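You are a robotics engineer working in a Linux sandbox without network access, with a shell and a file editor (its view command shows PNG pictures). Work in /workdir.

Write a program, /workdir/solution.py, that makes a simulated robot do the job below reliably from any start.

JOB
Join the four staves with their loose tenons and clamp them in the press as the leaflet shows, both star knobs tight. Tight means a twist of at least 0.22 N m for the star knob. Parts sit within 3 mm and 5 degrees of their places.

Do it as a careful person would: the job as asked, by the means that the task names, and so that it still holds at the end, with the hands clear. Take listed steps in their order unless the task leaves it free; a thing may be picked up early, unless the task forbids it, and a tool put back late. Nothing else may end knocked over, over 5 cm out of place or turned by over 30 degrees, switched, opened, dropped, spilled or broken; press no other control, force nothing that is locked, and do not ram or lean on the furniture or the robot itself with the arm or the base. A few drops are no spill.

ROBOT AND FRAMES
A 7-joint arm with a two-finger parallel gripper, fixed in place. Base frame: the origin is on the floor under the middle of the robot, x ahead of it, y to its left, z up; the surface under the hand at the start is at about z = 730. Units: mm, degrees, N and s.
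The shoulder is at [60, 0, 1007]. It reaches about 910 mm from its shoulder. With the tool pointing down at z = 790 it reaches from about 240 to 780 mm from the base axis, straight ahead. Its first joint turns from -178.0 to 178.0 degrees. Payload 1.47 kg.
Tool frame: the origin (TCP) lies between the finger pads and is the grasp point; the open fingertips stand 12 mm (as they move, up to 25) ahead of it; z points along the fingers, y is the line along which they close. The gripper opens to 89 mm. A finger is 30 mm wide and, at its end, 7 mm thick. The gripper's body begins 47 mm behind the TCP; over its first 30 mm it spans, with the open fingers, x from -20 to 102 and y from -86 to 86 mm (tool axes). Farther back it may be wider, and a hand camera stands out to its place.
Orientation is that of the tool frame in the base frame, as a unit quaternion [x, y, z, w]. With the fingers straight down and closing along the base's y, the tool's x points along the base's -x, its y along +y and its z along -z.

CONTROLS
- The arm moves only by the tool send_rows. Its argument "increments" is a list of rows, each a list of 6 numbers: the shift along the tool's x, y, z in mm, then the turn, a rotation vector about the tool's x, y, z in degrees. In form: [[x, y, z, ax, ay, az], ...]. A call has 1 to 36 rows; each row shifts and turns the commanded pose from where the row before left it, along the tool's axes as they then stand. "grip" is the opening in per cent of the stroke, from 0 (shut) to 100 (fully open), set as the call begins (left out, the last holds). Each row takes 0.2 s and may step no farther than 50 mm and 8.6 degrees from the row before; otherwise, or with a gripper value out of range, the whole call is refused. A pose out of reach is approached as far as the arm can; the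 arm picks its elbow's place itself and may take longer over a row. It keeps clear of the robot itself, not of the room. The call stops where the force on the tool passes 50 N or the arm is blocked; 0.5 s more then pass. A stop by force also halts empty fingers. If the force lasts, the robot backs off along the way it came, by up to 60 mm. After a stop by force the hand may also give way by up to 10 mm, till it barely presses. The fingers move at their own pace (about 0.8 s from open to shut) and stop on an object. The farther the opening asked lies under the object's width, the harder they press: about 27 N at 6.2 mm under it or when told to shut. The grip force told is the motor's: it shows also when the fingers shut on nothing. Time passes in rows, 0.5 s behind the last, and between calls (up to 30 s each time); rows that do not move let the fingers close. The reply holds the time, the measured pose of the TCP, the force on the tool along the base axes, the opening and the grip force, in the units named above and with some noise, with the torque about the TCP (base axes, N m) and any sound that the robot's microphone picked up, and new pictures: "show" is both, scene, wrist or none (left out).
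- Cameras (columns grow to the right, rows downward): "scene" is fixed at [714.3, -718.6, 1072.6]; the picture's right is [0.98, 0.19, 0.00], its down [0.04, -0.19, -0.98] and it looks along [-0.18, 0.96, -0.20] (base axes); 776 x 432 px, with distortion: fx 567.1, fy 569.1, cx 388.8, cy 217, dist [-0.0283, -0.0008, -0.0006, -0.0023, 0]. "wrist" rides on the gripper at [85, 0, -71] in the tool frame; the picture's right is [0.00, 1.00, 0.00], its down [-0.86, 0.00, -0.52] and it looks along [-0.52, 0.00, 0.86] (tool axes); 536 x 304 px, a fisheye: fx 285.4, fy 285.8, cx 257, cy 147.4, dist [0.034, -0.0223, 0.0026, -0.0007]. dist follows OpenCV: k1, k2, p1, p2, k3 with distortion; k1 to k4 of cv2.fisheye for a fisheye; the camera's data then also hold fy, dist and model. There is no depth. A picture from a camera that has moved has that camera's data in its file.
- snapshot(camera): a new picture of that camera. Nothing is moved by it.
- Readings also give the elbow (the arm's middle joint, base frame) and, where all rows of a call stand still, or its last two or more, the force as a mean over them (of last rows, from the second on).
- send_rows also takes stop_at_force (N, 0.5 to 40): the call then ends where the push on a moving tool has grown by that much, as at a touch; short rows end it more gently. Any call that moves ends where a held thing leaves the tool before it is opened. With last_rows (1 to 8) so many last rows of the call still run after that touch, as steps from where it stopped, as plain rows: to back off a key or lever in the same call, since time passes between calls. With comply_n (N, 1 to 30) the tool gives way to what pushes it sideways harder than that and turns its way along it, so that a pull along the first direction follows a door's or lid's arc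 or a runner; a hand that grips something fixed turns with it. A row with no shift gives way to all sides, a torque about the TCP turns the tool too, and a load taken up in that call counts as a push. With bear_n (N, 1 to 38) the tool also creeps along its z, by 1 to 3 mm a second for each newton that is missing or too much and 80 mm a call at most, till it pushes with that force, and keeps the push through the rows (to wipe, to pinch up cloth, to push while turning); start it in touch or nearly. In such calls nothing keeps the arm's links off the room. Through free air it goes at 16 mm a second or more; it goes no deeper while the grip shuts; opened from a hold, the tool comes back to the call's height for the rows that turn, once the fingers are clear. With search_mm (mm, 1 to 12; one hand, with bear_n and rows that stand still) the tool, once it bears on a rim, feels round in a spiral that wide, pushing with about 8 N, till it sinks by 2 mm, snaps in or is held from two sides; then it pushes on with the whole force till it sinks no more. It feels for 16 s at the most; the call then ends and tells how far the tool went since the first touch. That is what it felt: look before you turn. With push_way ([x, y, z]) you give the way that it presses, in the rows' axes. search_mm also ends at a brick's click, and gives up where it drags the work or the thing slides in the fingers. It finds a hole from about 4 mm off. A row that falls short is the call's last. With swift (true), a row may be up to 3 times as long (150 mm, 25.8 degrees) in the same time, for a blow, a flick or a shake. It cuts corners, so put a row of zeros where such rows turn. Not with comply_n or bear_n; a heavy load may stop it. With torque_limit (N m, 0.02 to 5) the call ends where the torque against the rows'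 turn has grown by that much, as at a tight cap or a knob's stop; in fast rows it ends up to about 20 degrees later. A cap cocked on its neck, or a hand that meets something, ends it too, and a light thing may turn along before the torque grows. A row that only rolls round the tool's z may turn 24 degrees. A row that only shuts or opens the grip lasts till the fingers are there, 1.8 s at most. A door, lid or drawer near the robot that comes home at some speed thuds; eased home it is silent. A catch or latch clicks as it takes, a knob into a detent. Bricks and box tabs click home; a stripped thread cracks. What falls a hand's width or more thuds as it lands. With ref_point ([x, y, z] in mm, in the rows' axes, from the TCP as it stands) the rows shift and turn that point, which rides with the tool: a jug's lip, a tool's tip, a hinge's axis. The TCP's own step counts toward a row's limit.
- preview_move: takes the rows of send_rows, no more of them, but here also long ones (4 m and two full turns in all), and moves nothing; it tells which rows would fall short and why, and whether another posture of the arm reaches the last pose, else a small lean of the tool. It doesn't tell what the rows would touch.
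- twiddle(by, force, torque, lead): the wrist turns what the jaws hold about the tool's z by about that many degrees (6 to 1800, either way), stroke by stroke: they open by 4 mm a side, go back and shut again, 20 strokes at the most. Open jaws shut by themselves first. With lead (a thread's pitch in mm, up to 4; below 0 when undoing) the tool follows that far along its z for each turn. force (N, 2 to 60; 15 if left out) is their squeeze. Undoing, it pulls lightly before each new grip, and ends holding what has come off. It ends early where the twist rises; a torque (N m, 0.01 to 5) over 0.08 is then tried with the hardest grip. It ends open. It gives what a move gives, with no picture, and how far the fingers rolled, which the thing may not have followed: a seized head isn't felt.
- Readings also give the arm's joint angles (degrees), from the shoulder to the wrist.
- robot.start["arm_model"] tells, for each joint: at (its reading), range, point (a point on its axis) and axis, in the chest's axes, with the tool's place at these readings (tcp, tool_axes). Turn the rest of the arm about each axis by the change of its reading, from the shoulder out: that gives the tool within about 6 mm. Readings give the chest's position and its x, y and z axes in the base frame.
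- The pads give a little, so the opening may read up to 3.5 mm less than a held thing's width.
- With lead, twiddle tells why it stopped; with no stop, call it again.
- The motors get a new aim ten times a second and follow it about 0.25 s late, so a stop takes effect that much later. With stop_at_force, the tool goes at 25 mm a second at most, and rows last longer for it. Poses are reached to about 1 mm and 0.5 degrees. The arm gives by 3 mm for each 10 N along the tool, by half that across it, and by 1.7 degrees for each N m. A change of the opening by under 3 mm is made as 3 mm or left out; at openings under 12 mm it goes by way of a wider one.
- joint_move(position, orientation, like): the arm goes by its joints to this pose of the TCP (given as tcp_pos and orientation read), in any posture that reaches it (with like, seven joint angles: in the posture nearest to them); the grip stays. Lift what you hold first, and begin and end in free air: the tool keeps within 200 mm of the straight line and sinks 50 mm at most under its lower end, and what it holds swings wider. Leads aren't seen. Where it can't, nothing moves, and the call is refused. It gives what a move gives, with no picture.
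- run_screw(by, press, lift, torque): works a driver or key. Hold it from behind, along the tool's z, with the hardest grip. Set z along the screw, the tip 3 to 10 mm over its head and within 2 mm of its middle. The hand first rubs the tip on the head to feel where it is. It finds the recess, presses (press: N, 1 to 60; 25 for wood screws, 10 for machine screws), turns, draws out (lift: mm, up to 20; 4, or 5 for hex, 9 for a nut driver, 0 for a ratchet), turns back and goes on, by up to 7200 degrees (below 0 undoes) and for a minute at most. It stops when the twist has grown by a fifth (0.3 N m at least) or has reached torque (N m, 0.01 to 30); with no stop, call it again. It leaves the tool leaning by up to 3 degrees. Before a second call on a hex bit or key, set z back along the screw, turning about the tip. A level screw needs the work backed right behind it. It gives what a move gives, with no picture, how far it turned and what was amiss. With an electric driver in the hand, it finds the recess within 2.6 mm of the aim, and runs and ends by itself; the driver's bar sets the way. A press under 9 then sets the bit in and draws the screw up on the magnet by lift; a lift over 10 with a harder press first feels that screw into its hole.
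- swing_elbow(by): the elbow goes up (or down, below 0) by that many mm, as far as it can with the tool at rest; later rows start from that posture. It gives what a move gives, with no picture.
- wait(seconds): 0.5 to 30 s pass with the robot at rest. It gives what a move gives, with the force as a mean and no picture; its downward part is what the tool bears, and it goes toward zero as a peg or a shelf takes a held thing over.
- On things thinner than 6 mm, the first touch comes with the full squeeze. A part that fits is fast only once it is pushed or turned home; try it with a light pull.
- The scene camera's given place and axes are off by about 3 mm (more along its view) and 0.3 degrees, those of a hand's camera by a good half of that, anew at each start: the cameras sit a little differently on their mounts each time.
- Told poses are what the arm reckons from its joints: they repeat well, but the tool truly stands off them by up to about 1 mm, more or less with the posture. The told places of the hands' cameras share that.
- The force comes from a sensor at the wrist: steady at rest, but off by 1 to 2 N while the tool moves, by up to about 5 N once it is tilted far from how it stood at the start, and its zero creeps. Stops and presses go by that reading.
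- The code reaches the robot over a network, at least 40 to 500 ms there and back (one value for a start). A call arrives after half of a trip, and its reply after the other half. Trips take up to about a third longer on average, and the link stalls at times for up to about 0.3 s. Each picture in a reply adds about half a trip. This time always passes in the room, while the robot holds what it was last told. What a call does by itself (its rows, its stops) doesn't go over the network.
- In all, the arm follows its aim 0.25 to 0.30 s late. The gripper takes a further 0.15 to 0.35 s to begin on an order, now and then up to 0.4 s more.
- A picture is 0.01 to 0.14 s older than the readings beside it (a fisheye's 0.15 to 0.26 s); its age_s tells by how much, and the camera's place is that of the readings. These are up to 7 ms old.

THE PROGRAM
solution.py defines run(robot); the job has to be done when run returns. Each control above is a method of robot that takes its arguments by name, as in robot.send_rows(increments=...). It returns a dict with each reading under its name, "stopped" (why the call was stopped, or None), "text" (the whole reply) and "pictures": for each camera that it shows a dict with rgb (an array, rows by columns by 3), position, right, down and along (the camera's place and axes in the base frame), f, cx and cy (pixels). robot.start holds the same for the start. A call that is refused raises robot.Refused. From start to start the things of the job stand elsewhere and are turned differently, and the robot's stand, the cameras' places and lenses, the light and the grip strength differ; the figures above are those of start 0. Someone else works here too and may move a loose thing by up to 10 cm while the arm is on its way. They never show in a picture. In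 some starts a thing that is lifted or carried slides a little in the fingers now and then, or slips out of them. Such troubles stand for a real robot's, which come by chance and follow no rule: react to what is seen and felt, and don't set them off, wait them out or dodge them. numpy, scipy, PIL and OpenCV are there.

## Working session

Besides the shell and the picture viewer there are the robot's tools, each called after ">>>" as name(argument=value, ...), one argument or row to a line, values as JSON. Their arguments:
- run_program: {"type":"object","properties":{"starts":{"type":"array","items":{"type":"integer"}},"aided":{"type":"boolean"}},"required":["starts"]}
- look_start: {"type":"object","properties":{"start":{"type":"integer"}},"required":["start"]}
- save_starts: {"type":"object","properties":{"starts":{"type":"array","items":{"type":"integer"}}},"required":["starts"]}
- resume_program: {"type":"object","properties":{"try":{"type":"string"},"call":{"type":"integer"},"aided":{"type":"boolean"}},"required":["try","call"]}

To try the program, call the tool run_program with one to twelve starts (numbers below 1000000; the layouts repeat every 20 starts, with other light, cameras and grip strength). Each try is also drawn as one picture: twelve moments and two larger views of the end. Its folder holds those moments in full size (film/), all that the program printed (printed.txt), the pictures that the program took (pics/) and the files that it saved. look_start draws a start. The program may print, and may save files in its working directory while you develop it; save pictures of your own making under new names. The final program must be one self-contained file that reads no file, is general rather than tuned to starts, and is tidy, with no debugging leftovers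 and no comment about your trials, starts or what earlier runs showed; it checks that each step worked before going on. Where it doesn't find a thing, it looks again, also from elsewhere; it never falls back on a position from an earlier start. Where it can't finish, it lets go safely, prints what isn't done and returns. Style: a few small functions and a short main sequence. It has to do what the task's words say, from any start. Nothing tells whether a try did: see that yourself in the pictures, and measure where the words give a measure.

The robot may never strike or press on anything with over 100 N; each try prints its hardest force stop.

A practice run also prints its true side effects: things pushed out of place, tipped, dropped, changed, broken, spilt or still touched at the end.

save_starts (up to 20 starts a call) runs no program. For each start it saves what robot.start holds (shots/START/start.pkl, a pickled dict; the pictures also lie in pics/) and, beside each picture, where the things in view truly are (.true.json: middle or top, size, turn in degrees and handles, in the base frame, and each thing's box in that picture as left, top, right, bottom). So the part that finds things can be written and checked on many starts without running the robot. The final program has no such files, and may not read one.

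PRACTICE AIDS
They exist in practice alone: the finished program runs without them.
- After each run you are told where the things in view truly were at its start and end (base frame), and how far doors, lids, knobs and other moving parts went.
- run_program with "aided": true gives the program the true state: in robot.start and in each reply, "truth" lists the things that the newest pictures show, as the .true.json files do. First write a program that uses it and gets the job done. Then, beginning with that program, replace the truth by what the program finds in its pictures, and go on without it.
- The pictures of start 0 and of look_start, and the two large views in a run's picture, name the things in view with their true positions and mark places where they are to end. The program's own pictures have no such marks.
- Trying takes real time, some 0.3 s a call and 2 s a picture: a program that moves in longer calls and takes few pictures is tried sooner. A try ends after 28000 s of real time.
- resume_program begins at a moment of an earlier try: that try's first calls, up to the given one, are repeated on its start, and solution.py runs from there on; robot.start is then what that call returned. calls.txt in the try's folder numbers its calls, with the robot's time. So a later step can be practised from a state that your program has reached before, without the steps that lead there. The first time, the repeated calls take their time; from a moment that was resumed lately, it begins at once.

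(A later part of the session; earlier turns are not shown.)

```bash
cd /workdir; cat src/d_find.py src/e_arm.py
```

```text
# ---------------------------------------------------------------- finding things

TABLE_HEIGHT, SHOULDER = 730, np.array([60, 0, 0])
SEEN, SURE = 0.33, 0.55
COLOUR_AXES = np.float32([[1 / 3, 1 / 3, 1 / 3], [1, -1, 0], [0, 1, -1]])
# Pairs of points just inside and just outside the outline of a tenon that lies flat.
TENON_RIM = np.array([[(12, y), (18, y)] for y in (-6, 0, 6)] + [[(x, 7), (x, 13)] for x in (-11, -4, 4, 11)])
TENON_RIM = np.r_[TENON_RIM, -TENON_RIM]


def score_of(entry):
    return entry[0]


def best_of(scored):
    return max(scored, key=score_of)[1]


def room(points, things, upward=4):
    """How far each point stays from the things; a gap above a thing counts `upward` times."""
    gaps = np.full(len(points), 1e3)
    for thing in things:
        local = apply(inv(thing.pose), points)
        for middle, size in thing.shape.boxes:
            outside = np.maximum(np.abs(local - middle) - np.divide(size, 2), 0) * [1, 1, upward]
            gaps = np.minimum(gaps, norm(outside, axis=1))
    return gaps


def on_bench(points, things):
    """Which points lie over the bench, and not behind the leaflet."""
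    along, inward, _ = np.moveaxis(apply(inv(things[0].pose), points), -1, 0)
    sheets = [apply(inv(thing.pose), points) for thing in things if thing.name == "leaflet"]
    hidden = np.any([(np.abs(local[..., 0]) < 280) & (local[..., 2] < 0) for local in sheets], axis=0)
    return (np.abs(along - 40) < 590) & (-200 < inward) & (inward < 385) & ~hidden


def grid(plane, span, cell):
    return apply(plane, np.dstack(np.meshgrid(*(np.arange(-side / 2, side / 2, cell) for side in span), [0])))


def in_sight(view, points, things):
    """Which points of a grid the camera sees past the things."""
    def past(thing):
        local = inv(thing.pose)
        return unblocked(apply(local, points.reshape(-1, 3)), apply(local, view.camera[:3, 3]), thing.shape.boxes)

    return np.all([past(thing) for thing in things], axis=0).reshape(points.shape[:2]) if things else True


def blend(views, points, measure, unseen, things=()):
    """A measure of the colours that the views show at a grid of points; the closer views count more."""
    total, weights = 0, 0
    for view in views:
        seen = np.float32(apply(inv(view.camera), points))
        value = measure(np.log(view.sample(seen)) @ COLOUR_AXES.T)
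        weight = np.isfinite(value) * in_sight(view, points, things) * (400 / norm(seen, axis=2)) ** 4
        total, weights = total + np.nan_to_num(value) * weight, weights + weight
    return np.float32(np.where(weights > 0, total + np.nan_to_num(unseen) * 0.02, unseen * 0.02) / (weights + 0.02))


def colour_map(views, shape, points):
    """How well the views agree that the points of a grid have a shape's colour (0 to 1).

    The woods differ mostly in brightness; the round parts are known by their hue, in light or shade.
    """
    def likeness(colours):
        off = (colours - shape.colour) / np.float32([0.4 if shape.round else 0.25, 0.06, 0.06])
        return np.log(0.1 + np.exp(-0.5 * (off ** 2).sum(2)))

    return np.exp(blend(views, points, likeness, np.log(0.1))) - 0.1


def stand_out(picture, outline):
    """How far a face of this outline (in cells) would stand out from its surroundings, at each cell."""
    half = int(np.abs(outline).max()) + 7
    face = np.zeros((2 * half + 1,) * 2, np.float32)
    cv2.fillPoly(face, [np.int32(16 * (outline + half))], 1, shift=4)
    rim = cv2.dilate(face, np.ones((9, 9))) - cv2.dilate(face, np.ones((3, 3)))
    inside, around = (cv2.filter2D(picture, -1, k / k.sum()) for k in (face, rim))
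    return inside * (1 - around) ** 2


def spots(views, shape, outline, plane, span, allowed=lambda points: True, cell=3):
    """The likeliest places of a shape's face with this outline in a rectangle of a plane, as (score, pose)."""
    points = grid(plane, span, cell)
    picture = colour_map(views, shape, points)
    length, width = np.ptp(outline, axis=0)
    yaws = [0] if length < 1.2 * width else np.arange(0, 180, 3)
    scores = np.array([stand_out(picture, outline @ frame(yaw=-yaw)[:2, :2] / cell) for yaw in yaws])
    best = (scores.max(0).ravel() * allowed(points.reshape(-1, 3))).reshape(picture.shape)
    enough = max(0.05, 0.4 * best.max())
    for _ in range(8):
        score, (column, row) = cv2.minMaxLoc(best)[1::2]
        if score > enough:
            yield score, rigid(plane[:3, :3], points[row, column]) @ frame(yaw=yaws[scores[:, row, column].argmax()])
        cv2.circle(best, (column, row), int(max(length / 3, 30) / cell), 0, -1)


def ground(points, things):
    """The height of the upright things under each point."""
    heights = np.zeros(len(points))
    for thing in things:
        local = apply(inv(thing.pose), points)
        for middle, size in thing.shape.boxes if tilt(thing.pose) < 5 else ():
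            over = np.all(np.abs(local - middle)[:, :2] < np.divide(size[:2], 2) - 2, axis=1)
            heights = np.maximum(heights, over * (thing.pose[2, 3] + middle[2] + size[2] / 2))
    return heights


def set_down(shape, middle, level):
    """The pose of a shape whose middle has this place and turn, once it has sunk onto a level or onto levels per point."""
    pose = middle @ frame(z=shape.height / 2)
    return raised(pose, np.max(level - apply(pose, shape.points())[:, 2]))


def ring_guesses(shape, spot, others):
    """The ways in which a spacer or a knob may rest at a spot: flat, leaning, on its rim or on its back."""
    ways = [(0, 0)] + [(yaw, lean) for yaw in range(0, 360, 30) for lean in (44, 90)]
    phases = {0: (0,), 44: (0,), 90: (0,)}
    if shape.lobed:
        ways, phases = ways + [(0, 180)], {0: (0, 20, 40), 44: (0, 30), 90: (30,), 180: (0, 20, 40)}
    spot = frame(*spot[:3, 3], heading(spot[:3, 3] - SHOULDER))
    levels = np.unique(ground(apply(spot, np.c_[circle(shape.length + 8), np.zeros(16)]), others))
    return [set_down(shape, spot @ frame(yaw=yaw, pitch=lean) @ frame(yaw=phase), level)
            for yaw, lean in ways for phase in phases[lean] for level in levels[:2]]


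def bar_guesses(shape, spot, turn, others):
    """The ways in which an oblong thing, turned so, may rest near a spot: level, or with one end up on something."""
    def on_ground(middle):
        return set_down(shape, middle, ground(apply(middle @ frame(z=shape.height / 2), shape.points()), others))

    leans = np.arange(-15, 16, 1.5) if shape.long and shape.bite and abs(turn[2, 0]) < 0.5 else (0,)
    reach = np.array([-8, 0, 8]) * (1 if shape.length > 100 else 0.4)
    return [min((on_ground(spot @ frame(x, 0.6 * y, pitch=lean) @ turn) for lean in leans),
                key=lambda pose: pose[2, 3] - pose[2, 2] * shape.height / 2) for x, y in product(reach, reach)]


def lies_flat(pose):
    return np.abs(pose[2, :3]).max() > np.cos(np.radians(1.2))


def refit(views, shape, guess):
    """(share of edges met, pose) of a thing near a guess; what lies flat stays so."""
    up = np.abs(guess[2, :3]).round()
    spread = np.r_[4 - 3.9 * up, 0.001 + 8 * up] if lies_flat(guess) else [4, 4, 4, 6, 6, 8]
    return fit(views, shape, guess, spread)[:2]


def nearest(views, pose, count=3):
    return sorted(views, key=lambda view: apart(view.camera, pose))[:count]


def find_lying_tenon(views, others, plane, span, cell=1.5):
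    """(score, pose) of a tenon that lies flat: an oblong that is lighter and warmer than its surroundings all round."""
    shape, points = SHAPES["tenon"], grid(plane, span, cell)
    level = ground(points.reshape(-1, 3), others).reshape(points.shape[:2])
    points[..., 2] = level + shape.width
    glow = cv2.GaussianBlur(blend(views, points, lambda colours: colours @ np.float32([1, 0, 4]), np.nan, others[1:]), (3, 3), 0)
    free = (cv2.dilate(level, np.ones((11, 11))) < level + 12) & on_bench(points, others) & np.isfinite(glow)
    likely = free * np.where(level > plane[2, 3] + 23, 0.7, 1) * (colour_map(views, shape, points) + 0.01) ** 0.2
    found = []
    for yaw in range(0, 180, 10):
        offsets = np.int32((TENON_RIM @ frame(yaw=-yaw)[:2, :2] / cell).round())
        steps = np.array([np.subtract(*(np.roll(glow, -offset, (1, 0)) for offset in across)) for across in offsets]).clip(0)
        marks = np.nan_to_num(0.03 + steps / (steps + 0.1), nan=0.6)
        score, (column, row) = cv2.minMaxLoc(np.exp(np.log(marks).mean(0)) * likely)[1::2]
        middle = rigid(plane[:3, :3], points[row, column] - [0, 0, shape.width / 2]) @ frame(yaw=yaw + 90, roll=90)
        found.append((score, (score, middle @ frame(z=shape.height / 2))))
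    score, pose = best_of(found)
    return score ** 1.6, refit(nearest(views, pose), shape, pose)[1]


def find_by_outline(views, name, others, plane, span, lifts):
    """(share of edges met, pose) of a thing in any of its postures, found by the colour and outline of its top."""
    shape = SHAPES[name]
    postures = [(frame(), shape.outline, shape.height + lift) for lift in lifts]
    if shape.bite and shape.long:
        postures += [(frame(roll=90), rectangle(shape.length, shape.height), shape.width + lift) for lift in lifts]
    if name in STAVES:
        postures += [(frame(pitch=end), rectangle(shape.height, shape.width), shape.length) for end in (90, -90)]

    def allowed(points):
        free = [room(points + [0, 0, rise], others[1:], 1) > 0.4 * shape.width for rise in (6, 90)]
        free += [norm((points - twin.pose[:3, 3])[:, :2], axis=1) > shape.width for twin in others if twin.name == name]
        return np.all(free, axis=0) & on_bench(points, others)

    found = [(0, (0, None))]
    for turn, outline, height in postures:
        for score, spot in spots(views, shape, outline, raised(plane, height), span, allowed):
            for guess in ring_guesses(shape, spot, others) if shape.round else bar_guesses(shape, spot, turn, others):
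                met, pose = refit(nearest(views, spot), shape, guess)
                points = apply(pose, shape.points())
                rests = abs(np.min(points[:, 2] - ground(points, others))) < 3 and lies_flat(guess) == lies_flat(pose)
                if rests and allowed(points.mean(0)[None])[0]:
                    found.append((met * score ** 0.3 * (1 if lies_flat(pose) else 0.9), (met, pose)))
    return best_of(found)


def find(views, name, others, around=None, lifts=(0,)):
    """(score, pose) of a thing that is none of the others, anywhere on the bench or around a pose.

    lifts: how far above the mat it may lie.
    """
    plane, span = others[0].pose @ frame(40, 90, -4), (1260, 660)
    if around is not None:
        plane[:2, 3], span = around[:2, 3], (SHAPES[name].length + 300,) * 2
    if name != "tenon":
        return find_by_outline(views, name, others, plane, span, lifts)
    lying = find_lying_tenon(views, others, plane, span)
    if score_of(lying) < SURE and around is not None:
        met, pose = find_by_outline(views, name, others, plane, span, (0,))
        if met > SURE and pose[2, 3] < plane[2, 3] + 40:
            return met, pose
    return lying


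def brightness(view, points):
    """The log brightness of points against the mat's; nan where the view does not show them."""
    return np.log(view.sample(apply(inv(view.camera), points)[None])[0]).mean(1)


def fills_hole(views, tenon):
    """Whether a tenon stands at this pose; if not, its dark hole shows."""
    return any(brightness(view, apply(tenon, np.outer([0, -7, -15], [0, 0, 1]))).min() > -0.18 for view in views)


def darkness_of_holes(views, shape, pose):
    """How well a stave's mortises show where this pose would have them."""
    total = 0
    for view, (quarter, holes) in product(views, ((0, shape.holes), (2, shape.holes_below))):
        face = pose @ shape.face(quarter)
        for hole in holes:
            points = apply(face, np.r_[hole.mean(0), 0] + np.outer([0, -18, 18], [1, 0, 0]))
            (inside, *beside), ray = brightness(view, points), view.camera[:3, 3] - points[0]
            weight = max(unit(ray) @ face[:3, 2] - 0.2, 0) * (400 / norm(ray)) ** 2
            total += weight * np.nan_to_num(0.82 - np.exp(inside - np.mean(beside)))
    return total


def find_mat(views):
    """The mat, with its y pointing away from the robot."""
    shape, fits = SHAPES["mat"], []
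    for _, spot in spots(views, shape, shape.outline, frame(300, 0, TABLE_HEIGHT + shape.height), (1600, 2000), cell=10):
        spot = spot @ frame(yaw=180 * (spot[:2, 1] @ spot[:2, 3] < 0))
        fits += [fit(views, shape, spot @ frame(x, y, yaw=yaw), [15, 15, 0.3, 0.001, 0.001, 3], (12, 8, 5, 3, 2))
                 for x, y, yaw in product((-12, 0, 12), (-8, 8), (-1.5, 1.5))]
    expect(fits, "the mat is not in sight")
    return Thing("mat", best_of(fits))


def find_leaflet(views, mat):
    """The leaflet that leans behind the mat, found by where its paper begins: a list of one thing, or none."""
    shape = SHAPES["leaflet"]
    points = grid(mat.pose @ frame(0, 240, -8), (1400, 240), 3)
    strip = cv2.blur(colour_map(views, shape, points), (int(shape.length / 3), 6), borderType=cv2.BORDER_CONSTANT)
    score, (column, row) = cv2.minMaxLoc(strip[6:] - 2 * strip[:-6])[1::2]
    foot = rigid(mat.pose[:3, :3], points[row + 3, column])
    fits = [fit(views, shape, foot @ frame(x, roll=63) @ frame(y=shape.width / 2), [20, 3, 5, 0.3, 0.1, 1], (10, 7, 5, 3, 2))
            for x in range(-30, 31, 15)]
    return [Thing("leaflet", best_of(fits))] if score > 0.08 else []


# ---------------------------------------------------------------- the arm and its hand

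STROKE = 89
STILL = [0.0] * 6


def fingertip(opening):
    return 25 - 13 * (opening / STROKE) ** 3


@cache
def hand_points(opening):
    """Points that fill the fingers, their links, the gripper's body, the camera and the wrist, in the tool's frame."""
    gap, tip = opening / 2, fingertip(opening)
    half = [((-15, 15), (gap, gap + 7), (tip - 13, tip)), ((-15, 15), (gap, gap + 14), (-12, tip - 13)),
            ((-15, 15), (gap, gap + 20), (-22, -12)), ((-15, 15), (gap, gap + 32), (-32, -20)),
            ((-15, 15), (0, 52 + 0.39 * opening), (-75, -32)), ((-35, 35), (0, 50), (-150, -45)),
            ((-56, -35), (0, 18), (-120, -82)), ((72, 108), (0, 18), (-100, -62))]
    points = np.concatenate([lattice(*spans) for spans in half])
    return np.r_[points, points * [1, -1, 1], lattice((-45, 45), (-45, 45), (-260, -150), spacing=31)]


class Arm:
    """The robot, with its latest readings, the pose it was last told, the part in its hand and the walls it keeps off."""

    def __init__(self, robot):
        self.robot, self.model = robot, {key: np.array(value) for key, value in robot.start["arm_model"].items()}
        self.chest = rigid(np.transpose(robot.start["chest axes"]), robot.start["chest position"])
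        self.part, self.hold, self.walls = None, None, []
        self.read(robot.start)
        camera = robot.start["pictures"]["wrist"]
        axes = Rotation.from_matrix([camera[axis] for axis in ("right", "down", "along")]).as_matrix().T
        self.aim, self.mount = self.pose, inv(self.pose) @ rigid(axes, camera["position"])

    def read(self, reply):
        self.pose = rigid(Rotation.from_quat(reply["orientation"]).as_matrix(), reply["tcp_pos"])
        self.opening, self.squeezing, self.twist = reply["opening"], reply["finger_force"] > 5, reply["moment"][2]
        self.angles, self.stopped = np.array(reply["joint angles"]), reply["stopped"] or ""
        if self.stopped:
            self.aim = self.pose
        if self.part and ("left the tool" in self.stopped or self.opening < 3):
            part, self.part = self.part, None
            if norm((self.pose - part.pose)[:2, 3]) > 40:
                part.pose, part.base, part.missed = frame(*self.pose[:2, 3], TABLE_HEIGHT), None, True
            raise Trouble(f"the {part.name} slipped out of the fingers")

    def call(self, control, **arguments):
        self.read(getattr(self.robot, control)(**arguments))

    def load(self):
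        """Points that fill the held part, in the tool's frame."""
        return apply(inv(self.hold), self.part.shape.points()) if self.part else np.zeros((0, 3))

    def chain(self, angles):
        """The tool's pose at these joint angles, and a point and the direction of each joint's axis."""
        pose, points, axes = self.chest, [], []
        for point, axis, turn in zip(self.model["point"], self.model["axis"], angles - self.model["at"]):
            points.append(apply(pose, point))
            axes.append(pose[:3, :3] @ axis)
            spin = cv2.Rodrigues(axis * np.radians(turn))[0]
            pose = pose @ rigid(spin, point - spin @ point)
        return pose @ rigid(self.model["tool_axes"].T, self.model["tcp"]), np.array(points), np.array(axes)

    def solve(self, goal):
        """Joint angles for a pose, with the elbow up and well short of stretched; None if there are none."""
        azimuth = heading(goal[:3, 3] - SHOULDER)
        angles = np.array([azimuth, 10, 0, 100, 0, 60, (azimuth - heading(goal[:, 1]) + 90) % 360 - 180])
        free, (low, high) = [0, 1, 3, 4, 5, 6], self.model["range"].T
        for _ in range(25):
            pose, points, axes = self.chain(angles)
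            error = np.r_[(goal - pose)[:3, 3], 200 * cv2.Rodrigues(goal[:3, :3] @ pose[:3, :3].T)[0].ravel()]
            if norm(error) < 0.5:
                angles[6] = (angles[6] + 180) % 360 - 180
                return angles if angles[3] > 36 and np.all((low + 3 < angles) & (angles < high - 3)) else None
            slopes = np.c_[np.cross(axes, pose[:3, 3] - points), 200 * axes][free]
            step = np.degrees(np.linalg.solve(slopes @ slopes.T + 25 * np.eye(6), slopes @ error))
            angles[free] += step * min(1, 20 / np.abs(step).max())
        return None

    def send(self, rows, **options):
        self.call("send_rows", increments=np.array(rows).tolist(), **options)

    def glide(self, *poses, step=50, turn=8, **options):
        """Go through the poses in straight lines, in one call."""
        rows = []
        for pose in poses:
            change = to_row(inv(self.aim) @ pose)
            count = int(max(norm(change[:3]) / step, norm(change[3:]) / turn)) + 1
            way = [from_row(change * index / count) for index in range(count + 1)]
            rows += [to_row(inv(here) @ there) for here, there in zip(way, way[1:])]
            self.aim = pose
        self.send(rows + [STILL], **options)

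    def go(self, *poses, **options):
        """Glide through free air and make sure of the last pose."""
        self.glide(*poses, **options)
        if not self.stopped and apart(self.pose, poses[-1]) > 1.5:
            self.aim = self.pose
            self.glide(poses[-1], **options)
        expect(not self.stopped and apart(self.pose, poses[-1]) < 4, "the hand was held up on its way")

    def swing(self, goal):
        """Go by the joints; close to the robot's own body the last bit goes in a straight line. Returns whether it can."""
        turn, outward = Rotation.from_matrix(goal[:3, :3]).as_quat(), unit((goal[:3, 3] - SHOULDER)[:2])
        for shift in range(0, 150, 30):
            self.aim = stop = frame(*shift * outward) @ goal
            with suppress(self.robot.Refused):
                if (angles := self.solve(stop)) is not None:
                    self.call("joint_move", position=stop[:3, 3].tolist(), orientation=turn.tolist(), like=angles.tolist())
                    expect(apart(self.pose, stop) < 10, "the arm was held up on its way")
                    if shift:
                        self.go(goal)
                    return True
        return False

    def grip(self, opening):
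        self.send([STILL], grip=min(100, 100 * opening / STROKE))

    def look(self):
        """A view past the fingers and their load."""
        self.call("wait", seconds=0.5)
        view = View(self.robot.snapshot(camera="wrist")["pictures"]["wrist"], self.pose @ self.mount)
        finger = lattice((-17, 17), (self.opening / 2 - 1, self.opening / 2 + 22), (-45, fingertip(self.opening) + 2))
        for side in (1, -1):
            view.hide(apply(self.pose, finger * [1, side, 1]))
        if self.part:
            view.hide(apply(self.pose, self.load() * [1, 1.2, 1]))
        return view
```

```bash
cd /workdir; cat src/f_plan.py src/g_look.py
```

```text
# ---------------------------------------------------------------- planning grasps

TRAVEL_HEIGHT = 1025
STRAIGHT_LIFT, HOVER, LOOKOUT = 30, 60, 90
RELEASE = 14
# The ways to put a part down, as (pitch, roll), the handiest first. From a lean it drops flat.
POSTURES = {"spacer": [(0, 0), (35, 0), (90, 0)], "knob": [(0, 0), (10, 0), (48, 0), (90, 0), (180, 0)],
            "bar": [(0, 0), (0, 51), (0, 90)], "tenon": [(0, 0), (0, 90)], "stave": [(0, 0), (90, 0), (0, 90), (0, 180)]}


class Grasp(NamedTuple):
    """hold is the tool's pose in the frame of the face it comes from; the jaws close along that frame's y."""
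    cost: float
    face: np.ndarray
    hold: np.ndarray
    width: float
    opening: float
    thin: bool


@cache
def grasps(shape):
    """The ways to take a part between the fingers, the plainest first."""
    if shape.round:
        faces, leans = product((0, 2), range(0, 360, 30)), (0, 10, -10, 20, -20, 30, -30, 45, 55, 65, -65, 80, -80)
        ways = [*product(leans, (0,), (0,), (1, 0.7)), *product(leans[:3], (7, -7), (0,), (1, 0.7)),
                *product(leans[-2:], (0,), (12, -12), (1,))]
    elif shape.long:
        faces, leans = product(range(4), (0, 180)), (0, 8, -8, 16, -16, 24, 32, 45)
        ways = list(product(leans, (0, 20, 40, 65, 90), (0, 8, -8), (1,)))
    else:
        faces, leans = [*product((0, 2), (0, 180)), *product((1, 3), (0, 90, 180, 270))], (0, 8, -8, 16, -16, 24, 32, 45, 55, 62)
        ways = list(product(leans, (0, 5, 9), (0,), (1,)))
    found = []
    for quarter, twist in faces:
        face = shape.face(quarter) @ frame(yaw=twist)
        length, width, thickness = np.ptp(apply(inv(face), shape.points()), axis=0).round()
        for lean, shift, roll, depth in ways:
            side, beyond = -1 if lean < 0 else 1, max(15 - abs(lean) / 3, 4 - abs(lean) / 9)
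            bite = shape.bite * depth + (shape.height - shape.wall) * (quarter == 2)
            corner = frame(side * beyond + shift, 0, -min(bite, thickness - 1), roll=roll)
            hold = corner @ frame(pitch=180 + lean) @ frame(15 * side, 0, -fingertip(width))
            cost = abs(lean) / 4 + 25 * abs(shift) / shape.length + abs(roll) + 20 * (1 - depth)
            cost += 30 * (shape.round and width > shape.width + 2) + 40 * (shift > 50 or thickness < 8 and shift > length / 3)
            found += [Grasp(cost + tight, face, hold, width, width + play, thickness < 8) for tight, play in ((0, 22), (4, 11))]
    return sorted(found, key=lambda grasp: grasp.cost)


def settled(face, hold):
    """The tool's pose in the part's frame, once the jaws have centred the part and turned its sides flat."""
    return face @ frame(hold[0, 3], 0, hold[2, 3], pitch=np.degrees(np.arctan2(hold[0, 2], hold[2, 2])))


def alike(part, pose):
    """A pose of a part, and the others that will do as well."""
    sides = [pose, pose @ part.shape.face(2)] if part.name in EITHER_WAY_UP else [pose]
    return [side @ frame(yaw=yaw) for side in sides for yaw in range(0, 360, 30 if part.shape.round else 180)]


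def resting_poses(part, things):
    """For each posture of a part, its poses on the freest spots of the mat in easy reach.

    Chance has a say in their order, so that a part which still lies awkwardly is turned another way next time.
    """
    mat, shape = things[0], part.shape
    places = apply(mat.pose, lattice((-380, 380), (-110, 110), (0, 0), spacing=20)[::2])
    strain = np.abs(norm((places - SHOULDER)[:, :2], axis=1) - 470) / 8
    for pitch, roll in POSTURES.get(part.name, POSTURES["stave"]):
        poses = []
        for yaw in range(0, 1 if shape.round and not pitch else 360, 30):
            pose = set_down(shape, frame(yaw=heading(mat.pose[:, 0]) + yaw, pitch=pitch, roll=roll), 0)
            points = places[:, None] + apply(pose, shape.points()[::7])
            free = room(points.reshape(-1, 3), things[1:], 1).reshape(len(places), -1).min(1)
            ease = np.where(free > 12, np.minimum(free, 100) - strain, -np.inf)
            poses.append((ease.max() + np.random.uniform(0, 30), frame(*places[ease.argmax()]) @ pose))
        poses.sort(key=score_of, reverse=True)
        yield [same for ease, pose in poses if ease > -np.inf for same in alike(part, pose)]


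def drawn_in(arm, pose):
    """The pose, moved toward the robot as far as it takes to reach it and to keep well off the walls."""
    inward = unit((SHOULDER - pose[:3, 3])[:2])
    poses = (frame(*inward * shift) @ pose for shift in range(0, 300, 20))
    clear = (near for near in poses if room(apply(near, hand_points(STROKE)), arm.walls, 0.4).min() > 30)
    return next((near for near in clear if arm.solve(near) is not None), pose)


def way_up(arm, tool, load):
    """Poses that lead from the tool's up to where hand and load clear everything on the table."""
    rise = TRAVEL_HEIGHT - apply(tool, np.r_[hand_points(0), load])[:, 2].min()
    heights = [STRAIGHT_LIFT, *np.linspace(HOVER, max(rise, HOVER), 5)]
    return [raised(tool, STRAIGHT_LIFT)] + [drawn_in(arm, raised(tool, height)) for height in heights]


def travel(arm, goal, splits=3):
    """Swing to a pose high over the table; in stages, if the load would swing too wide otherwise."""
    if not arm.swing(goal):
        angles = arm.solve(goal)
        expect(arm.part and splits and angles is not None, "a place is out of reach")
        halfway = arm.chain((arm.angles + angles) / 2)[0]
        for pose in (way_up(arm, halfway, arm.load())[-1], goal):
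            travel(arm, pose, splits - 1)


def crowding(arm, tool, points, things):
    """How close things come to the arm and to points that ride on the tool; infinite if there is no room."""
    points = apply(tool, points)
    if points[:, 2].min() < TABLE_HEIGHT - 3 or (angles := arm.solve(tool)) is None:
        return np.inf
    joints = arm.chain(angles)[1]
    limbs = np.r_[np.linspace(joints[3], joints[5], 8), np.linspace(joints[6], apply(tool, np.array([0, 0, -247])), 4)]
    from_robot = norm((points - SHOULDER)[:, :2], axis=1).min() - 80
    from_walls = room(points, arm.walls, 1).min() - 8
    gap = min(room(points, things).min(), room(limbs, things + arm.walls, 1).min() - 58, from_robot, from_walls)
    return np.inf if gap < 2 else max(0, 30 / gap - 3) + max(0, 52 - angles[3]) / 4


def awkwardness(arm, tool, opening, part, hold, things):
    """The cost of taking or leaving a part with the tool at a pose, the way up from there included."""
    hand = hand_points(opening)
    cost = crowding(arm, tool, hand, things)
    if cost < np.inf:
        load = apply(inv(hold), part.shape.points())
        loaded = hand if part.shape.round or part.name == "bar" else np.r_[hand, load]
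        cost += max(crowding(arm, pose, loaded if index > 2 else hand, things) for index, pose in enumerate(way_up(arm, tool, load)))
    return cost


def slants(poses, hold):
    """For each pose of a part, the cost of the tool's slant: it should point down, with its jaws closing level."""
    _, across, down, _ = (np.reshape(poses, (-1, 4, 4))[:, 2] @ hold).T
    lean = np.degrees(np.arccos(np.clip(-down, -1, 1)))
    return np.where((lean < 72) & (np.abs(across) < 0.7), 40 * np.abs(across) + np.maximum(lean - 45, 0), np.inf).round()


def easiest_goal(arm, part, hold, width, goals, things):
    """(cost, pose) of the goal at which a held part is left most easily."""
    best = np.inf, None
    for slant, goal in sorted(zip(slants(goals, hold), goals), key=score_of)[:30]:
        if slant + 0.5 < score_of(best):
            best = min(best, (slant + awkwardness(arm, goal @ hold, width + RELEASE, part, hold, things), goal), key=score_of)
    return best


def easiest_grasp(arm, part, goals, things, limit=120):
    """The grasp with which a part is best taken and brought to one of the goals; None if none costs less than the limit."""
    best = None
    for grasp in takewhile(lambda grasp: grasp.cost < limit, grasps(part.shape)):
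        hold, held = grasp.face @ grasp.hold, settled(grasp.face, grasp.hold)
        cost, least_more = grasp.cost + slants(part.pose, hold)[0], slants(goals, held).min(initial=np.inf)
        if cost + least_more < limit:
            cost += awkwardness(arm, part.pose @ hold, grasp.opening, part, hold, things)
        if cost + least_more < limit:
            cost += score_of(easiest_goal(arm, part, held, grasp.width, goals, things))
            if cost < limit:
                limit, best = cost, grasp
    return best


# ---------------------------------------------------------------- looking around

LOOSE = ["block", "walnut", "maple", "cherry", "bar", "beech", "spacer", "spacer", "knob", "knob"]
LIFTS = (0, 22, 44)


def named(things, name):
    return next(thing for thing in things if thing.name == name)


def besides(things, thing):
    return [other for other in things if other is not thing and other.base is not thing]


def place_at(things, thing, pose):
    """Note where a thing is now; what sits in or on it has gone along."""
    riders = [rider for rider in things if rider.base is thing]
    if riders and pose[:3, 0] @ thing.pose[:3, 0] < 0:
        pose = pose @ frame(yaw=180)
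    for rider in riders:
        rider.pose = pose @ inv(thing.pose) @ rider.pose
    thing.pose = pose


def with_riders(things, thing):
    """A thing's shape, partly hidden by whatever sits in or on it."""
    shape = thing.shape.joined(*((rider.shape, inv(thing.pose) @ rider.pose) for rider in things if rider.base is thing))
    shape.edges = thing.shape.edges
    return shape


def recognise(views, shape, pose):
    """(share of edges met, pose) of a thing that should be at a pose. A knob may have turned."""
    return max((refit(views, shape, pose @ frame(yaw=yaw)) for yaw in ((0, 20, -20) if shape.lobed else (0,))), key=score_of)


def correct(views, things, thing):
    """Take a thing's exact pose from a close look. Returns whether it was seen where expected."""
    met, pose = recognise(views, with_riders(things, thing), thing.pose)
    if there := met > SEEN and apart(pose, thing.pose) < 8:
        place_at(things, thing, pose)
    return there


def tenon_shows(views, things, tenon):
    """Whether a tenon clearly lies flat at its pose, by its edges or by its colour."""
    score, pose = find(views, "tenon", besides(things, tenon), tenon.pose)
    near = min(apart(pose, same) for same in alike(tenon, tenon.pose)) < 10
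    return max(score * near, score_of(refit(views, tenon.shape, tenon.pose))) > SURE


def look_down(arm, azimuth, radius):
    low = frame(*SHOULDER[:2], 900, azimuth) @ frame(np.clip(radius, 330, 610), yaw=-90, pitch=210)
    travel(arm, way_up(arm, low, arm.load())[-1])
    return arm.look()


def sweep(arm, radius):
    """Views along an arc over the table, to both sides as far as the mat and the arm go."""
    views, start = [], heading(arm.pose[:3, 3] - SHOULDER)
    step = -20 if start > 0 else 20
    for azimuths in (np.arange(start, 6 * step, step), np.arange(start - step, -6 * step, -step)):
        with suppress(Trouble):
            for azimuth in azimuths:
                views.append(look_down(arm, azimuth, radius))
                if not views[-1].shows_mat and any(view.shows_mat for view in views):
                    break
    return views


def look_at(arm, pose, sides=(40, -100)):
    """Views of a place from above, taken so far to its sides."""
    offset = pose[:2, 3] - SHOULDER[:2]
    return [look_down(arm, heading(offset) + np.degrees(side / max(330, norm(offset))), norm(offset)) for side in sides]


def seek(arm, name, others, views, met, pose):
    """The pose of a thing, given the best match so far. While in doubt, look closer, then over the whole table."""
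    for radius in (560, 400, None):
        if met < SURE and pose is not None:
            views += look_at(arm, pose)
            met, pose = find(views[-2:], name, others, pose, LIFTS)
        if met < SURE and radius:
            views += sweep(arm, radius)
            met, pose = find(views, name, others, None, LIFTS)
    expect(met > SEEN, f"the {name} is nowhere to be seen")
    return pose


def locate(arm, things, thing):
    """Look at a thing where it was, and for it if it has gone. Of a stave, also see which way up it is."""
    elsewhere = frame(*np.random.uniform(-45, 45, 2) * (thing.tries > 2))
    others, shape, views = besides(things, thing), thing.shape, look_at(arm, elsewhere @ thing.pose)
    match = (0, None) if shape.round or thing.missed else refit(views, with_riders(things, thing), thing.pose)
    thing.missed = False
    if SEEN < score_of(match) < SURE and thing.name in STAVES:
        match = max(match, refit(views, shape, match[1] @ shape.face(2)), key=score_of)
    if score_of(match) < SURE:
        match = max(match, find(views, thing.name, others, thing.pose), key=score_of)
    pose = seek(arm, thing.name, others, views, *match)
    if thing.name in STAVES:
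        if abs(pose[2, 2]) < 0.5:
            views += [view for side in (170, -170) for view in look_at(arm, pose @ frame(z=side), (-30,))]
        if darkness_of_holes(views, shape, pose @ shape.face(2)) > darkness_of_holes(views, shape, pose) + 0.05:
            pose = pose @ shape.face(2)
    place_at(things, thing, pose)
    return views


def calibrate(arm, press):
    """Find how the camera sits on its mount from views of the press from both ends, far and near."""
    views, spread = [], [5, 5, 2, 0.01, 0.01, 2, 3, 3, 3, 0.3, 0.3, 0.3]

    def adjust():
        met, pose, correction = fit(views, press.shape, press.pose, spread, (20, 16, 12, 8, 6, 4, 3, 2, 2, 2))
        expect(met > SURE, "the views of the press do not agree")
        return pose, correction

    for end in (press.pose, press.pose @ frame(yaw=180)):
        high, level, low = end @ frame(30, 0, 268, pitch=210), end @ frame(0, 0, 268, pitch=180), end @ frame(0, 0, 100, pitch=180)
        if arm.solve(low) is not None:
            for pose in (high, level):
                travel(arm, drawn_in(arm, pose))
                views.append(arm.look())
            adjust()
            arm.go(low)
            views.append(arm.look())
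            arm.go(drawn_in(arm, level))
    expect(views, "the press is out of reach")
    press.pose, correction = adjust()
    arm.mount = arm.mount @ correction
    return correction


def survey(arm, things):
    """Find everything on the table."""
    views = sweep(arm, 500)
    mat = find_mat(views)
    things[:], arm.walls = [mat, *find_leaflet(views, mat)], [Thing("sill", mat.pose @ SILL_FROM_MAT)]
    for name in ["press"] + LOOSE:
        things.append(Thing(name, seek(arm, name, things, views, *find(views, name, things))))
        if name == "press":
            correction = calibrate(arm, things[-1])
            for view in views:
                view.camera = view.camera @ correction
            mat.pose[2, 3] = things[-1].pose[2, 3] - things[-1].shape.height
            mat.pose = refit(views, mat.shape, mat.pose)[1]
    block = named(things, "block")
    things += [Thing("tenon", block.pose @ socket, block) for socket in SOCKETS]


def locate_press(arm, things):
    """Look for the press around where it was. Returns the views."""
    press = named(things, "press")
    views, shape = look_at(arm, press.pose, (130, -170)), with_riders(things, press)
    match = refit(views, shape, press.pose)
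    if score_of(match) < SURE:
        guesses = (press.pose @ frame(x, y, yaw=yaw) for x, y, yaw in product(range(-100, 101, 25), range(-110, 111, 11), (-4, 4)))
        rough = best_of(fit(views, shape, guess, [15, 8, 0.1, 0.001, 0.001, 4], (12, 8, 5, 3)) for guess in guesses)
        match = refit(views, shape, rough)
    expect(score_of(match) > SEEN, "the press is nowhere to be seen")
    place_at(things, press, match[1])
    return views


def watch_press(arm, things):
    """See from beside the press, past whatever is in the hand, where exactly it stands. Returns the views."""
    press, poses = named(things, "press"), []
    for end in (press.pose, press.pose @ frame(yaw=180)):
        aside = -130 * np.sign(end[:2, 1] @ end[:2, 3])
        poses.append(way_up(arm, end @ frame(-70, aside, pitch=180), arm.load())[-1])
    travel(arm, min(poses, key=lambda pose: (arm.solve(pose) is None, -pose[:3, 0] @ arm.pose[:3, 0])))
    views = [arm.look()]
    return views if correct(views, things, press) else locate_press(arm, things)
```

```bash
cd /workdir; cat src/h_work.py
```

```text
# ---------------------------------------------------------------- handling the parts

NUDGES = np.array(sorted(product(range(-2, 3), range(-2, 3), (0, 1, -1)), key=norm)[:31]) * [1.2, 0.9, 0.4]
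THREAD_PITCH, THREAD_TRAVEL = 1.25, 7.5
SEATING_TWIST, TIGHT_TWIST = 0.35, 0.45
SHORT, DRAG, NEAR, FAR_OUT = 1.5, 25, 45, 770


def descend(arm, tool, **options):
    """Come down from the travelling height to hover over a pose of the tool."""
    way, hover = way_up(arm, tool, arm.load()), drawn_in(arm, raised(tool, HOVER if arm.part else LOOKOUT))
    if arm.part and arm.part.shape.long and arm.pose[:3, 2] @ tool[:3, 2] < 0.8:
        arm.go(drawn_in(arm, raised(arm.pose, HOVER)))
    travel(arm, way[-1])
    arm.go(*(pose for pose in way[-2::-1] if pose[2, 3] > hover[2, 3]), hover, **options)


def ascend(arm):
    if apply(arm.pose, np.r_[hand_points(0), arm.load()])[:, 2].min() < TRAVEL_HEIGHT - 20:
        arm.go(*way_up(arm, arm.pose, arm.load()))


def lower(arm, tool):
    """Come down until the fingers or their load touch, which they should with the tool at about this pose."""
    arm.glide(raised(tool, 6), step=max(4, apart(arm.aim, tool) / 30), stop_at_force=5)
    if not arm.stopped:
        arm.glide(raised(tool, -6), step=1.5, stop_at_force=2.5)


def close_on(arm, things, part, grasp):
    """Check the part's place from close by, and shut the fingers on it. Returns the tool's pose in its frame."""
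    descend(arm, part.pose @ grasp.face @ grasp.hold, grip=100 * grasp.opening / STROKE)
    landmark = part.base if part.name == "tenon" and part.base else part
    views = [arm.look()]
    there = correct(views, things, landmark)
    expect(tenon_shows(views, things, part) if grasp.thin else there, f"the {landmark.name} is not where it was seen")
    tool = part.pose @ grasp.face @ grasp.hold
    arm.go(*way_up(arm, tool, arm.load())[2::-1])
    if grasp.thin:
        lower(arm, tool)
        part.pose = raised(part.pose, (arm.pose - tool)[2, 3] + 1)
    else:
        arm.glide(tool, step=5, stop_at_force=8)
        expect(apart(arm.pose, tool) < 3, f"the fingers were held up over the {part.name}")
    arm.grip(0)
    part.missed = not 0.8 * grasp.width - 1 < arm.opening < grasp.width + 3
    expect(not part.missed, f"the fingers did not close on the {part.name} properly")
    return settled(grasp.face, inv(part.pose @ grasp.face) @ arm.pose)


def take(arm, things, part, grasp):
    arm.hold, arm.part = close_on(arm, things, part, grasp), part
    arm.glide(raised(arm.pose, 20), step=7)
    ascend(arm)
    part.base = None


def carry(arm, things, goals):
    """Bring the held part over the handiest of some goals. Returns whether the hand fits at any.

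    The part is never held quite as planned, so the hand may stop a little short of the goal.
    """
    part, goals = arm.part, [raised(goal, SHORT) for goal in goals]
    goal = easiest_goal(arm, part, arm.hold, round(arm.opening), goals, besides(things, part))[1]
    if goal is not None:
        part.pose = raised(goal, -SHORT)
        descend(arm, part.pose @ arm.hold)
    return goal is not None


def let_go(arm):
    """Open the fingers, draw them back and rise until the part shows below them."""
    arm.part = None
    arm.grip(arm.opening + RELEASE)
    back = arm.pose @ frame(z=-25)
    arm.go(back, *way_up(arm, back, arm.load())[:3])


def set_aside(arm, things):
    """Put the held part down on the mat, in the handiest posture that the hold allows."""
    part = arm.part
    expect(any(carry(arm, things, goals) for goals in resting_poses(part, besides(things, part))),
           f"there is no place to put the {part.name} down")
    lower(arm, part.pose @ arm.hold)
    let_go(arm)
    ascend(arm)


def touch(arm, tool, start, end, force):
    """Lower the held part gently, between two heights of the tool over a pose. Returns the height at which it rests."""
    above = raised(tool, start)
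    arm.glide(raised(arm.pose, max(0, (above - arm.pose)[2, 3])), above, step=2.5)
    arm.glide(raised(tool, end), step=1.5, stop_at_force=force)
    return (arm.pose - tool)[2, 3]


def feel_round(arm):
    """Bear down on the held part and move it round until it sinks."""
    arm.send([STILL] * 3, bear_n=10, search_mm=4, push_way=(-arm.pose[2, :3]).tolist())
    arm.aim = arm.pose


def find_way_in(arm, goal, rim):
    """Try at and around a goal until the held part sinks past the rim. Returns whether it did.

    The bar is touched more lightly than it takes to tip it in the fingers: tipped, it would lock on a rod.
    """
    tips = arm.part.name == "bar"
    for count, (x, y, yaw) in enumerate(NUDGES):
        height = touch(arm, goal @ frame(x, y, yaw=yaw) @ arm.hold, rim + 5, rim - 7, 1.5 if tips else 2.5)
        if height < rim - 5.5 and not (tips and arm.stopped):
            return True
        if count % 7 == 6 and len(arm.part.shape.holes_below) < 2:
            feel_round(arm)
            if (arm.pose - goal @ arm.hold)[2, 3] < rim - 5:
                return True
    return False


def push_home(arm, level):
    """Push the held part on until the tool is down to a level, or no farther, if the part has slid in the fingers.

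    Where it sticks it is worked loose, except for a stave on its tenons: that would twist the stack.
    """
    on_tenons = arm.part.name in STAVES and arm.part.shape.holes_below
    for attempt in range(2 if on_tenons else 7):
        gap = arm.pose[2, 3] - level
        if gap > 2 and attempt in (2, 4, 5):
            feel_round(arm)
        elif gap > 1.5:
            arm.glide(raised(arm.pose, -gap - 1), step=2, stop_at_force=5)


def seat(arm, goal, depth):
    """Feel how high the rim of the held part's place is, find the way in and push the part home."""
    tool = goal @ arm.hold
    rim = touch(arm, tool @ frame(y=6), depth + 12, depth - 10, 2.5)
    if abs(rim - depth) > 2.5:
        rim = touch(arm, tool @ frame(y=6), rim + 5, depth - 10, 7)
    expect(rim > depth - 9 and find_way_in(arm, goal, rim), f"the {arm.part.name} found no way in")
    push_home(arm, tool[2, 3] + rim - depth)


def goal_of(things, step):
    return named(things, step.landmark).pose @ frame(step.x, 0, step.z)


def confirm(views, things, part, step):
    """Whether a part is seen in its place in the press; if so, it belongs to the press from now on."""
    press, goal = named(things, "press"), goal_of(things, step)
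    if part.name == "knob":
        goal = frame(*goal[:3, 3], heading(part.pose[:, 0]))
    met, pose = recognise(views, part.shape, goal)
    tipped_met, tipped, _ = fit(views, part.shape, goal, [4, 4, 4, 0.01, 4, 4], (10, 8, 6, 4, 3, 2, 2))
    if part.shape.long and tipped_met > met + 0.05 and not lies_flat(tipped):
        part.pose = tipped
    elif fills_hole(views, goal) if part.name == "tenon" else met > SEEN and apart(pose, goal) < 3.5:
        part.pose, part.base = goal, press
    return part.base is press


def install(arm, things, part, step):
    """Fit the held part, let go of it and see that it sits in its place."""
    views = watch_press(arm, things)
    expect(carry(arm, things, alike(part, goal_of(things, step))), f"the hand cannot bring the {part.name} to its place")
    turn = inv(goal_of(things, step)) @ part.pose
    correct(views + [arm.look()], things, named(things, step.landmark))
    seat(arm, goal_of(things, step) @ turn, step.depth)
    let_go(arm)
    views = [arm.look()]
    ascend(arm)
    expect(confirm(views, things, part, step), f"the {part.name} does not sit in its place")


def drag_clear(arm, things, part):
    """Draw a part away from what hems it in, under the tips of the shut fingers. These may first land on something low."""
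    others, points = besides(things, part), apply(part.pose, part.shape.points())
    way = max((frame(*shift) for shift in circle(2 * DRAG, 24)),
              key=lambda way: room(np.linspace(points, apply(way, points), 4)[1:].reshape(-1, 3), others[1:], 1).min())
    options = []
    for shift, yaw in product((0, 10, -10, 17), range(0, 360, 15)):
        tool = frame(*points.mean(0)[:2], points[:, 2].max() + fingertip(0), yaw, 180) @ frame(shift)
        above, hand = raised(tool, 10), hand_points(0)
        cost = awkwardness(arm, above, 0, part, inv(part.pose) @ tool, others) + crowding(arm, way @ above, hand, others)
        options.append((cost + min(crowding(arm, tool, hand, others), 40) + abs(shift), tool))
    cost, tool = min(options, key=score_of)
    expect(cost < np.inf, f"the hand cannot get at the {part.name}")
    descend(arm, tool, grip=0)
    lower(arm, tool)
    arm.glide(way @ arm.pose, step=2, bear_n=4, push_way=(-arm.pose[2, :3]).tolist())
    arm.aim, part.pose = arm.pose, way @ part.pose
    ascend(arm)
    arm.grip(RELEASE)


def rearrange(arm, things, part):
    """Move a part that lies awkwardly, so that it lies handier. If it is hemmed in, move a neighbour, or else drag it."""
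    points = apply(part.pose, part.shape.points())
    loose = [(room(points, [thing], 1).min(), thing) for thing in things if thing.shape.bite and not thing.base and thing is not part]
    for thing in [part] + [thing for gap, thing in sorted(loose, key=score_of) if gap < 70]:
        if thing is not part:
            locate(arm, things, thing)
        others = besides(things, thing)
        for goals in resting_poses(thing, others):
            if grasp := easiest_grasp(arm, thing, goals, others):
                take(arm, things, thing, grasp)
                return set_aside(arm, things)
    drag_clear(arm, things, part)


def draw_near(arm, things):
    """Fetch the parts that lie far out, while the arm still gets past the press to them."""
    for part in things:
        if part.shape.bite and not part.base and norm((part.pose[:3, 3] - SHOULDER)[:2]) > FAR_OUT:
            locate(arm, things, part)
            rearrange(arm, things, part)


def choose(things, step):
    """The part for a step: one about in its place, else a lost one, else the nearest; a stubborn one has to wait."""
    press, goal = named(things, "press"), goal_of(things, step)
    loose = [thing for thing in things if thing.name == step.part and thing.base is not press]
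    return min(loose, key=lambda thing: (apart(thing.pose, goal) > NEAR, thing.tries // 3, not thing.missed, apart(thing.pose, goal)))


def assemble(arm, things, step):
    """Fetch the part of a step and fit it."""
    part = choose(things, step)
    part.tries += 1
    if apart(part.pose, goal_of(things, step)) < NEAR:
        locate_press(arm, things)
        if confirm(look_at(arm, part.pose), things, part, step):
            return
    for _ in range(5):
        if part.base and (part.missed or not fills_hole(locate(arm, things, part.base), part.pose)):
            part.base, part.missed = None, True
        if not part.base:
            locate(arm, things, part)
        goals = alike(part, goal_of(things, step)) if abs(part.pose[2, 2]) > 0.96 or not part.shape.round else []
        if grasp := easiest_grasp(arm, part, goals, besides(things, part), 40):
            take(arm, things, part, grasp)
            return install(arm, things, part, step)
        rearrange(arm, things, part)
    raise Trouble(f"the {part.name} does not come to lie handily")


def stroke(arm, travel, idle):
    """Turn the gripped knob as far as the wrist goes, or down by so much. Returns whether it came tight.

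    A stop springs back enough to ease the knob again, so the last degrees go in steps, with the twist read at rest.
    """
    count = 6 * min(int((150 - arm.angles[6]) / 60), 1 + int(6 * travel / THREAD_PITCH))
    rows = [[0, 0, 1, 0, 0, 0]] + [[0, 0, THREAD_PITCH / 36, 0, 0, 10]] * count + [[0, 0, -1, 0, 0, 0], STILL]
    arm.send(rows, torque_limit=SEATING_TWIST)
    for _ in range(12 if "torque" in arm.stopped else 0):
        arm.send([[0, 0, 0, 0, 0, 2], STILL])
        if arm.twist - idle > TIGHT_TWIST:
            return True
    return False


def regrip(arm, knob, hold):
    """Open the fingers, wind the wrist back by whole lobes of the star and shut them on its flats again."""
    lobes = int((arm.angles[6] + 168) / 60)
    arm.grip(knob.shape.length + RELEASE)
    arm.send([[0, 0, 0, 0, 0, -20]] * 3 * lobes + [STILL])
    arm.aim = arm.pose
    arm.go(knob.pose @ hold @ frame(yaw=-60 * lobes))
    arm.grip(0)


def screw_down(arm, things, step, travel):
    """Turn a knob until it is so far down its rod, or tight. Returns whether it is tight, and how far down it is."""
    watch_press(arm, things)
    goal, idle = goal_of(things, step), arm.twist
    knob = min((thing for thing in things if thing.name == "knob"), key=lambda thing: apart(thing.pose, goal))
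    plain = [(arm.solve(knob.pose @ grasp.face @ grasp.hold), grasp) for grasp in grasps(knob.shape) if grasp.cost == 0]
    hold = close_on(arm, things, knob, min(plain, key=lambda pair: np.inf if pair[0] is None else pair[0][6])[1])
    while True:
        wrist = arm.angles[6]
        tight = stroke(arm, travel - (goal - knob.pose)[2, 3], idle)
        arm.aim, sunk = arm.pose, THREAD_PITCH * (arm.angles[6] - wrist) / 360
        knob.pose = frame(*knob.pose[:3, 3] - [0, 0, sunk], heading((arm.pose @ inv(hold))[:, 0]))
        if tight or (goal - knob.pose)[2, 3] > travel:
            break
        regrip(arm, knob, hold)
    if not tight:
        arm.glide(raised(arm.pose, 4), step=1, stop_at_force=3)
    on_thread, down = tight or arm.stopped, (goal - knob.pose)[2, 3]
    arm.grip(knob.shape.length + RELEASE)
    ascend(arm)
    if not on_thread:
        knob.pose = raised(knob.pose, down)
        raise Trouble("a knob has not taken its thread")
    return tight, down


def run_down(arm, things, step):
    """Bring a knob nearly onto its spacer, so that tightening the other one cannot lever the bar up."""
    screw_down(arm, things, step, THREAD_TRAVEL - 1)


def tighten(arm, things, step):
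    tight, down = screw_down(arm, things, step, THREAD_TRAVEL + 3)
    expect(tight and down > THREAD_TRAVEL - 3, "a knob is not down and tight")


def free_hand(arm, things):
    """Bring the hand up, empty; a part that it holds is put down on the mat."""
    if arm.squeezing and not arm.part:
        arm.grip(arm.opening + RELEASE)
    ascend(arm)
    if arm.part:
        set_aside(arm, things)


def persevere(arm, things, task, *details):
    """Carry out a task, taking it up again after trouble. Returns whether it is done."""
    for _ in range(8):
        try:
            free_hand(arm, things)
            task(arm, things, *details)
            return True
        except Exception as trouble:
            print(trouble)
            arm.aim = arm.pose
    return False


def give_up(arm, things, tasks):
    """Leave the hand empty, if need be by setting its load down where it is, and tell what is left undone."""
    with suppress(Exception):
        free_hand(arm, things)
    with suppress(Exception):
        if arm.part:
            lower(arm, raised(arm.pose, TABLE_HEIGHT - apply(arm.pose, arm.load())[:, 2].min()))
            let_go(arm)
    for task, *steps in tasks:
        print("not done:", task.__name__, *(step.part for step in steps))


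def run(robot):
    arm, things = Arm(robot), []
    left, right = CLAMP[-2:]
    tasks = [(survey,), *((assemble, step) for step in BOARD), (draw_near,), *((assemble, step) for step in CLAMP),
             (run_down, right), *((tighten, step) for step in (left, right) * 2)]
    while tasks and persevere(arm, things, *tasks[0]):
        tasks.pop(0)
    if tasks:
        give_up(arm, things, tasks)
```

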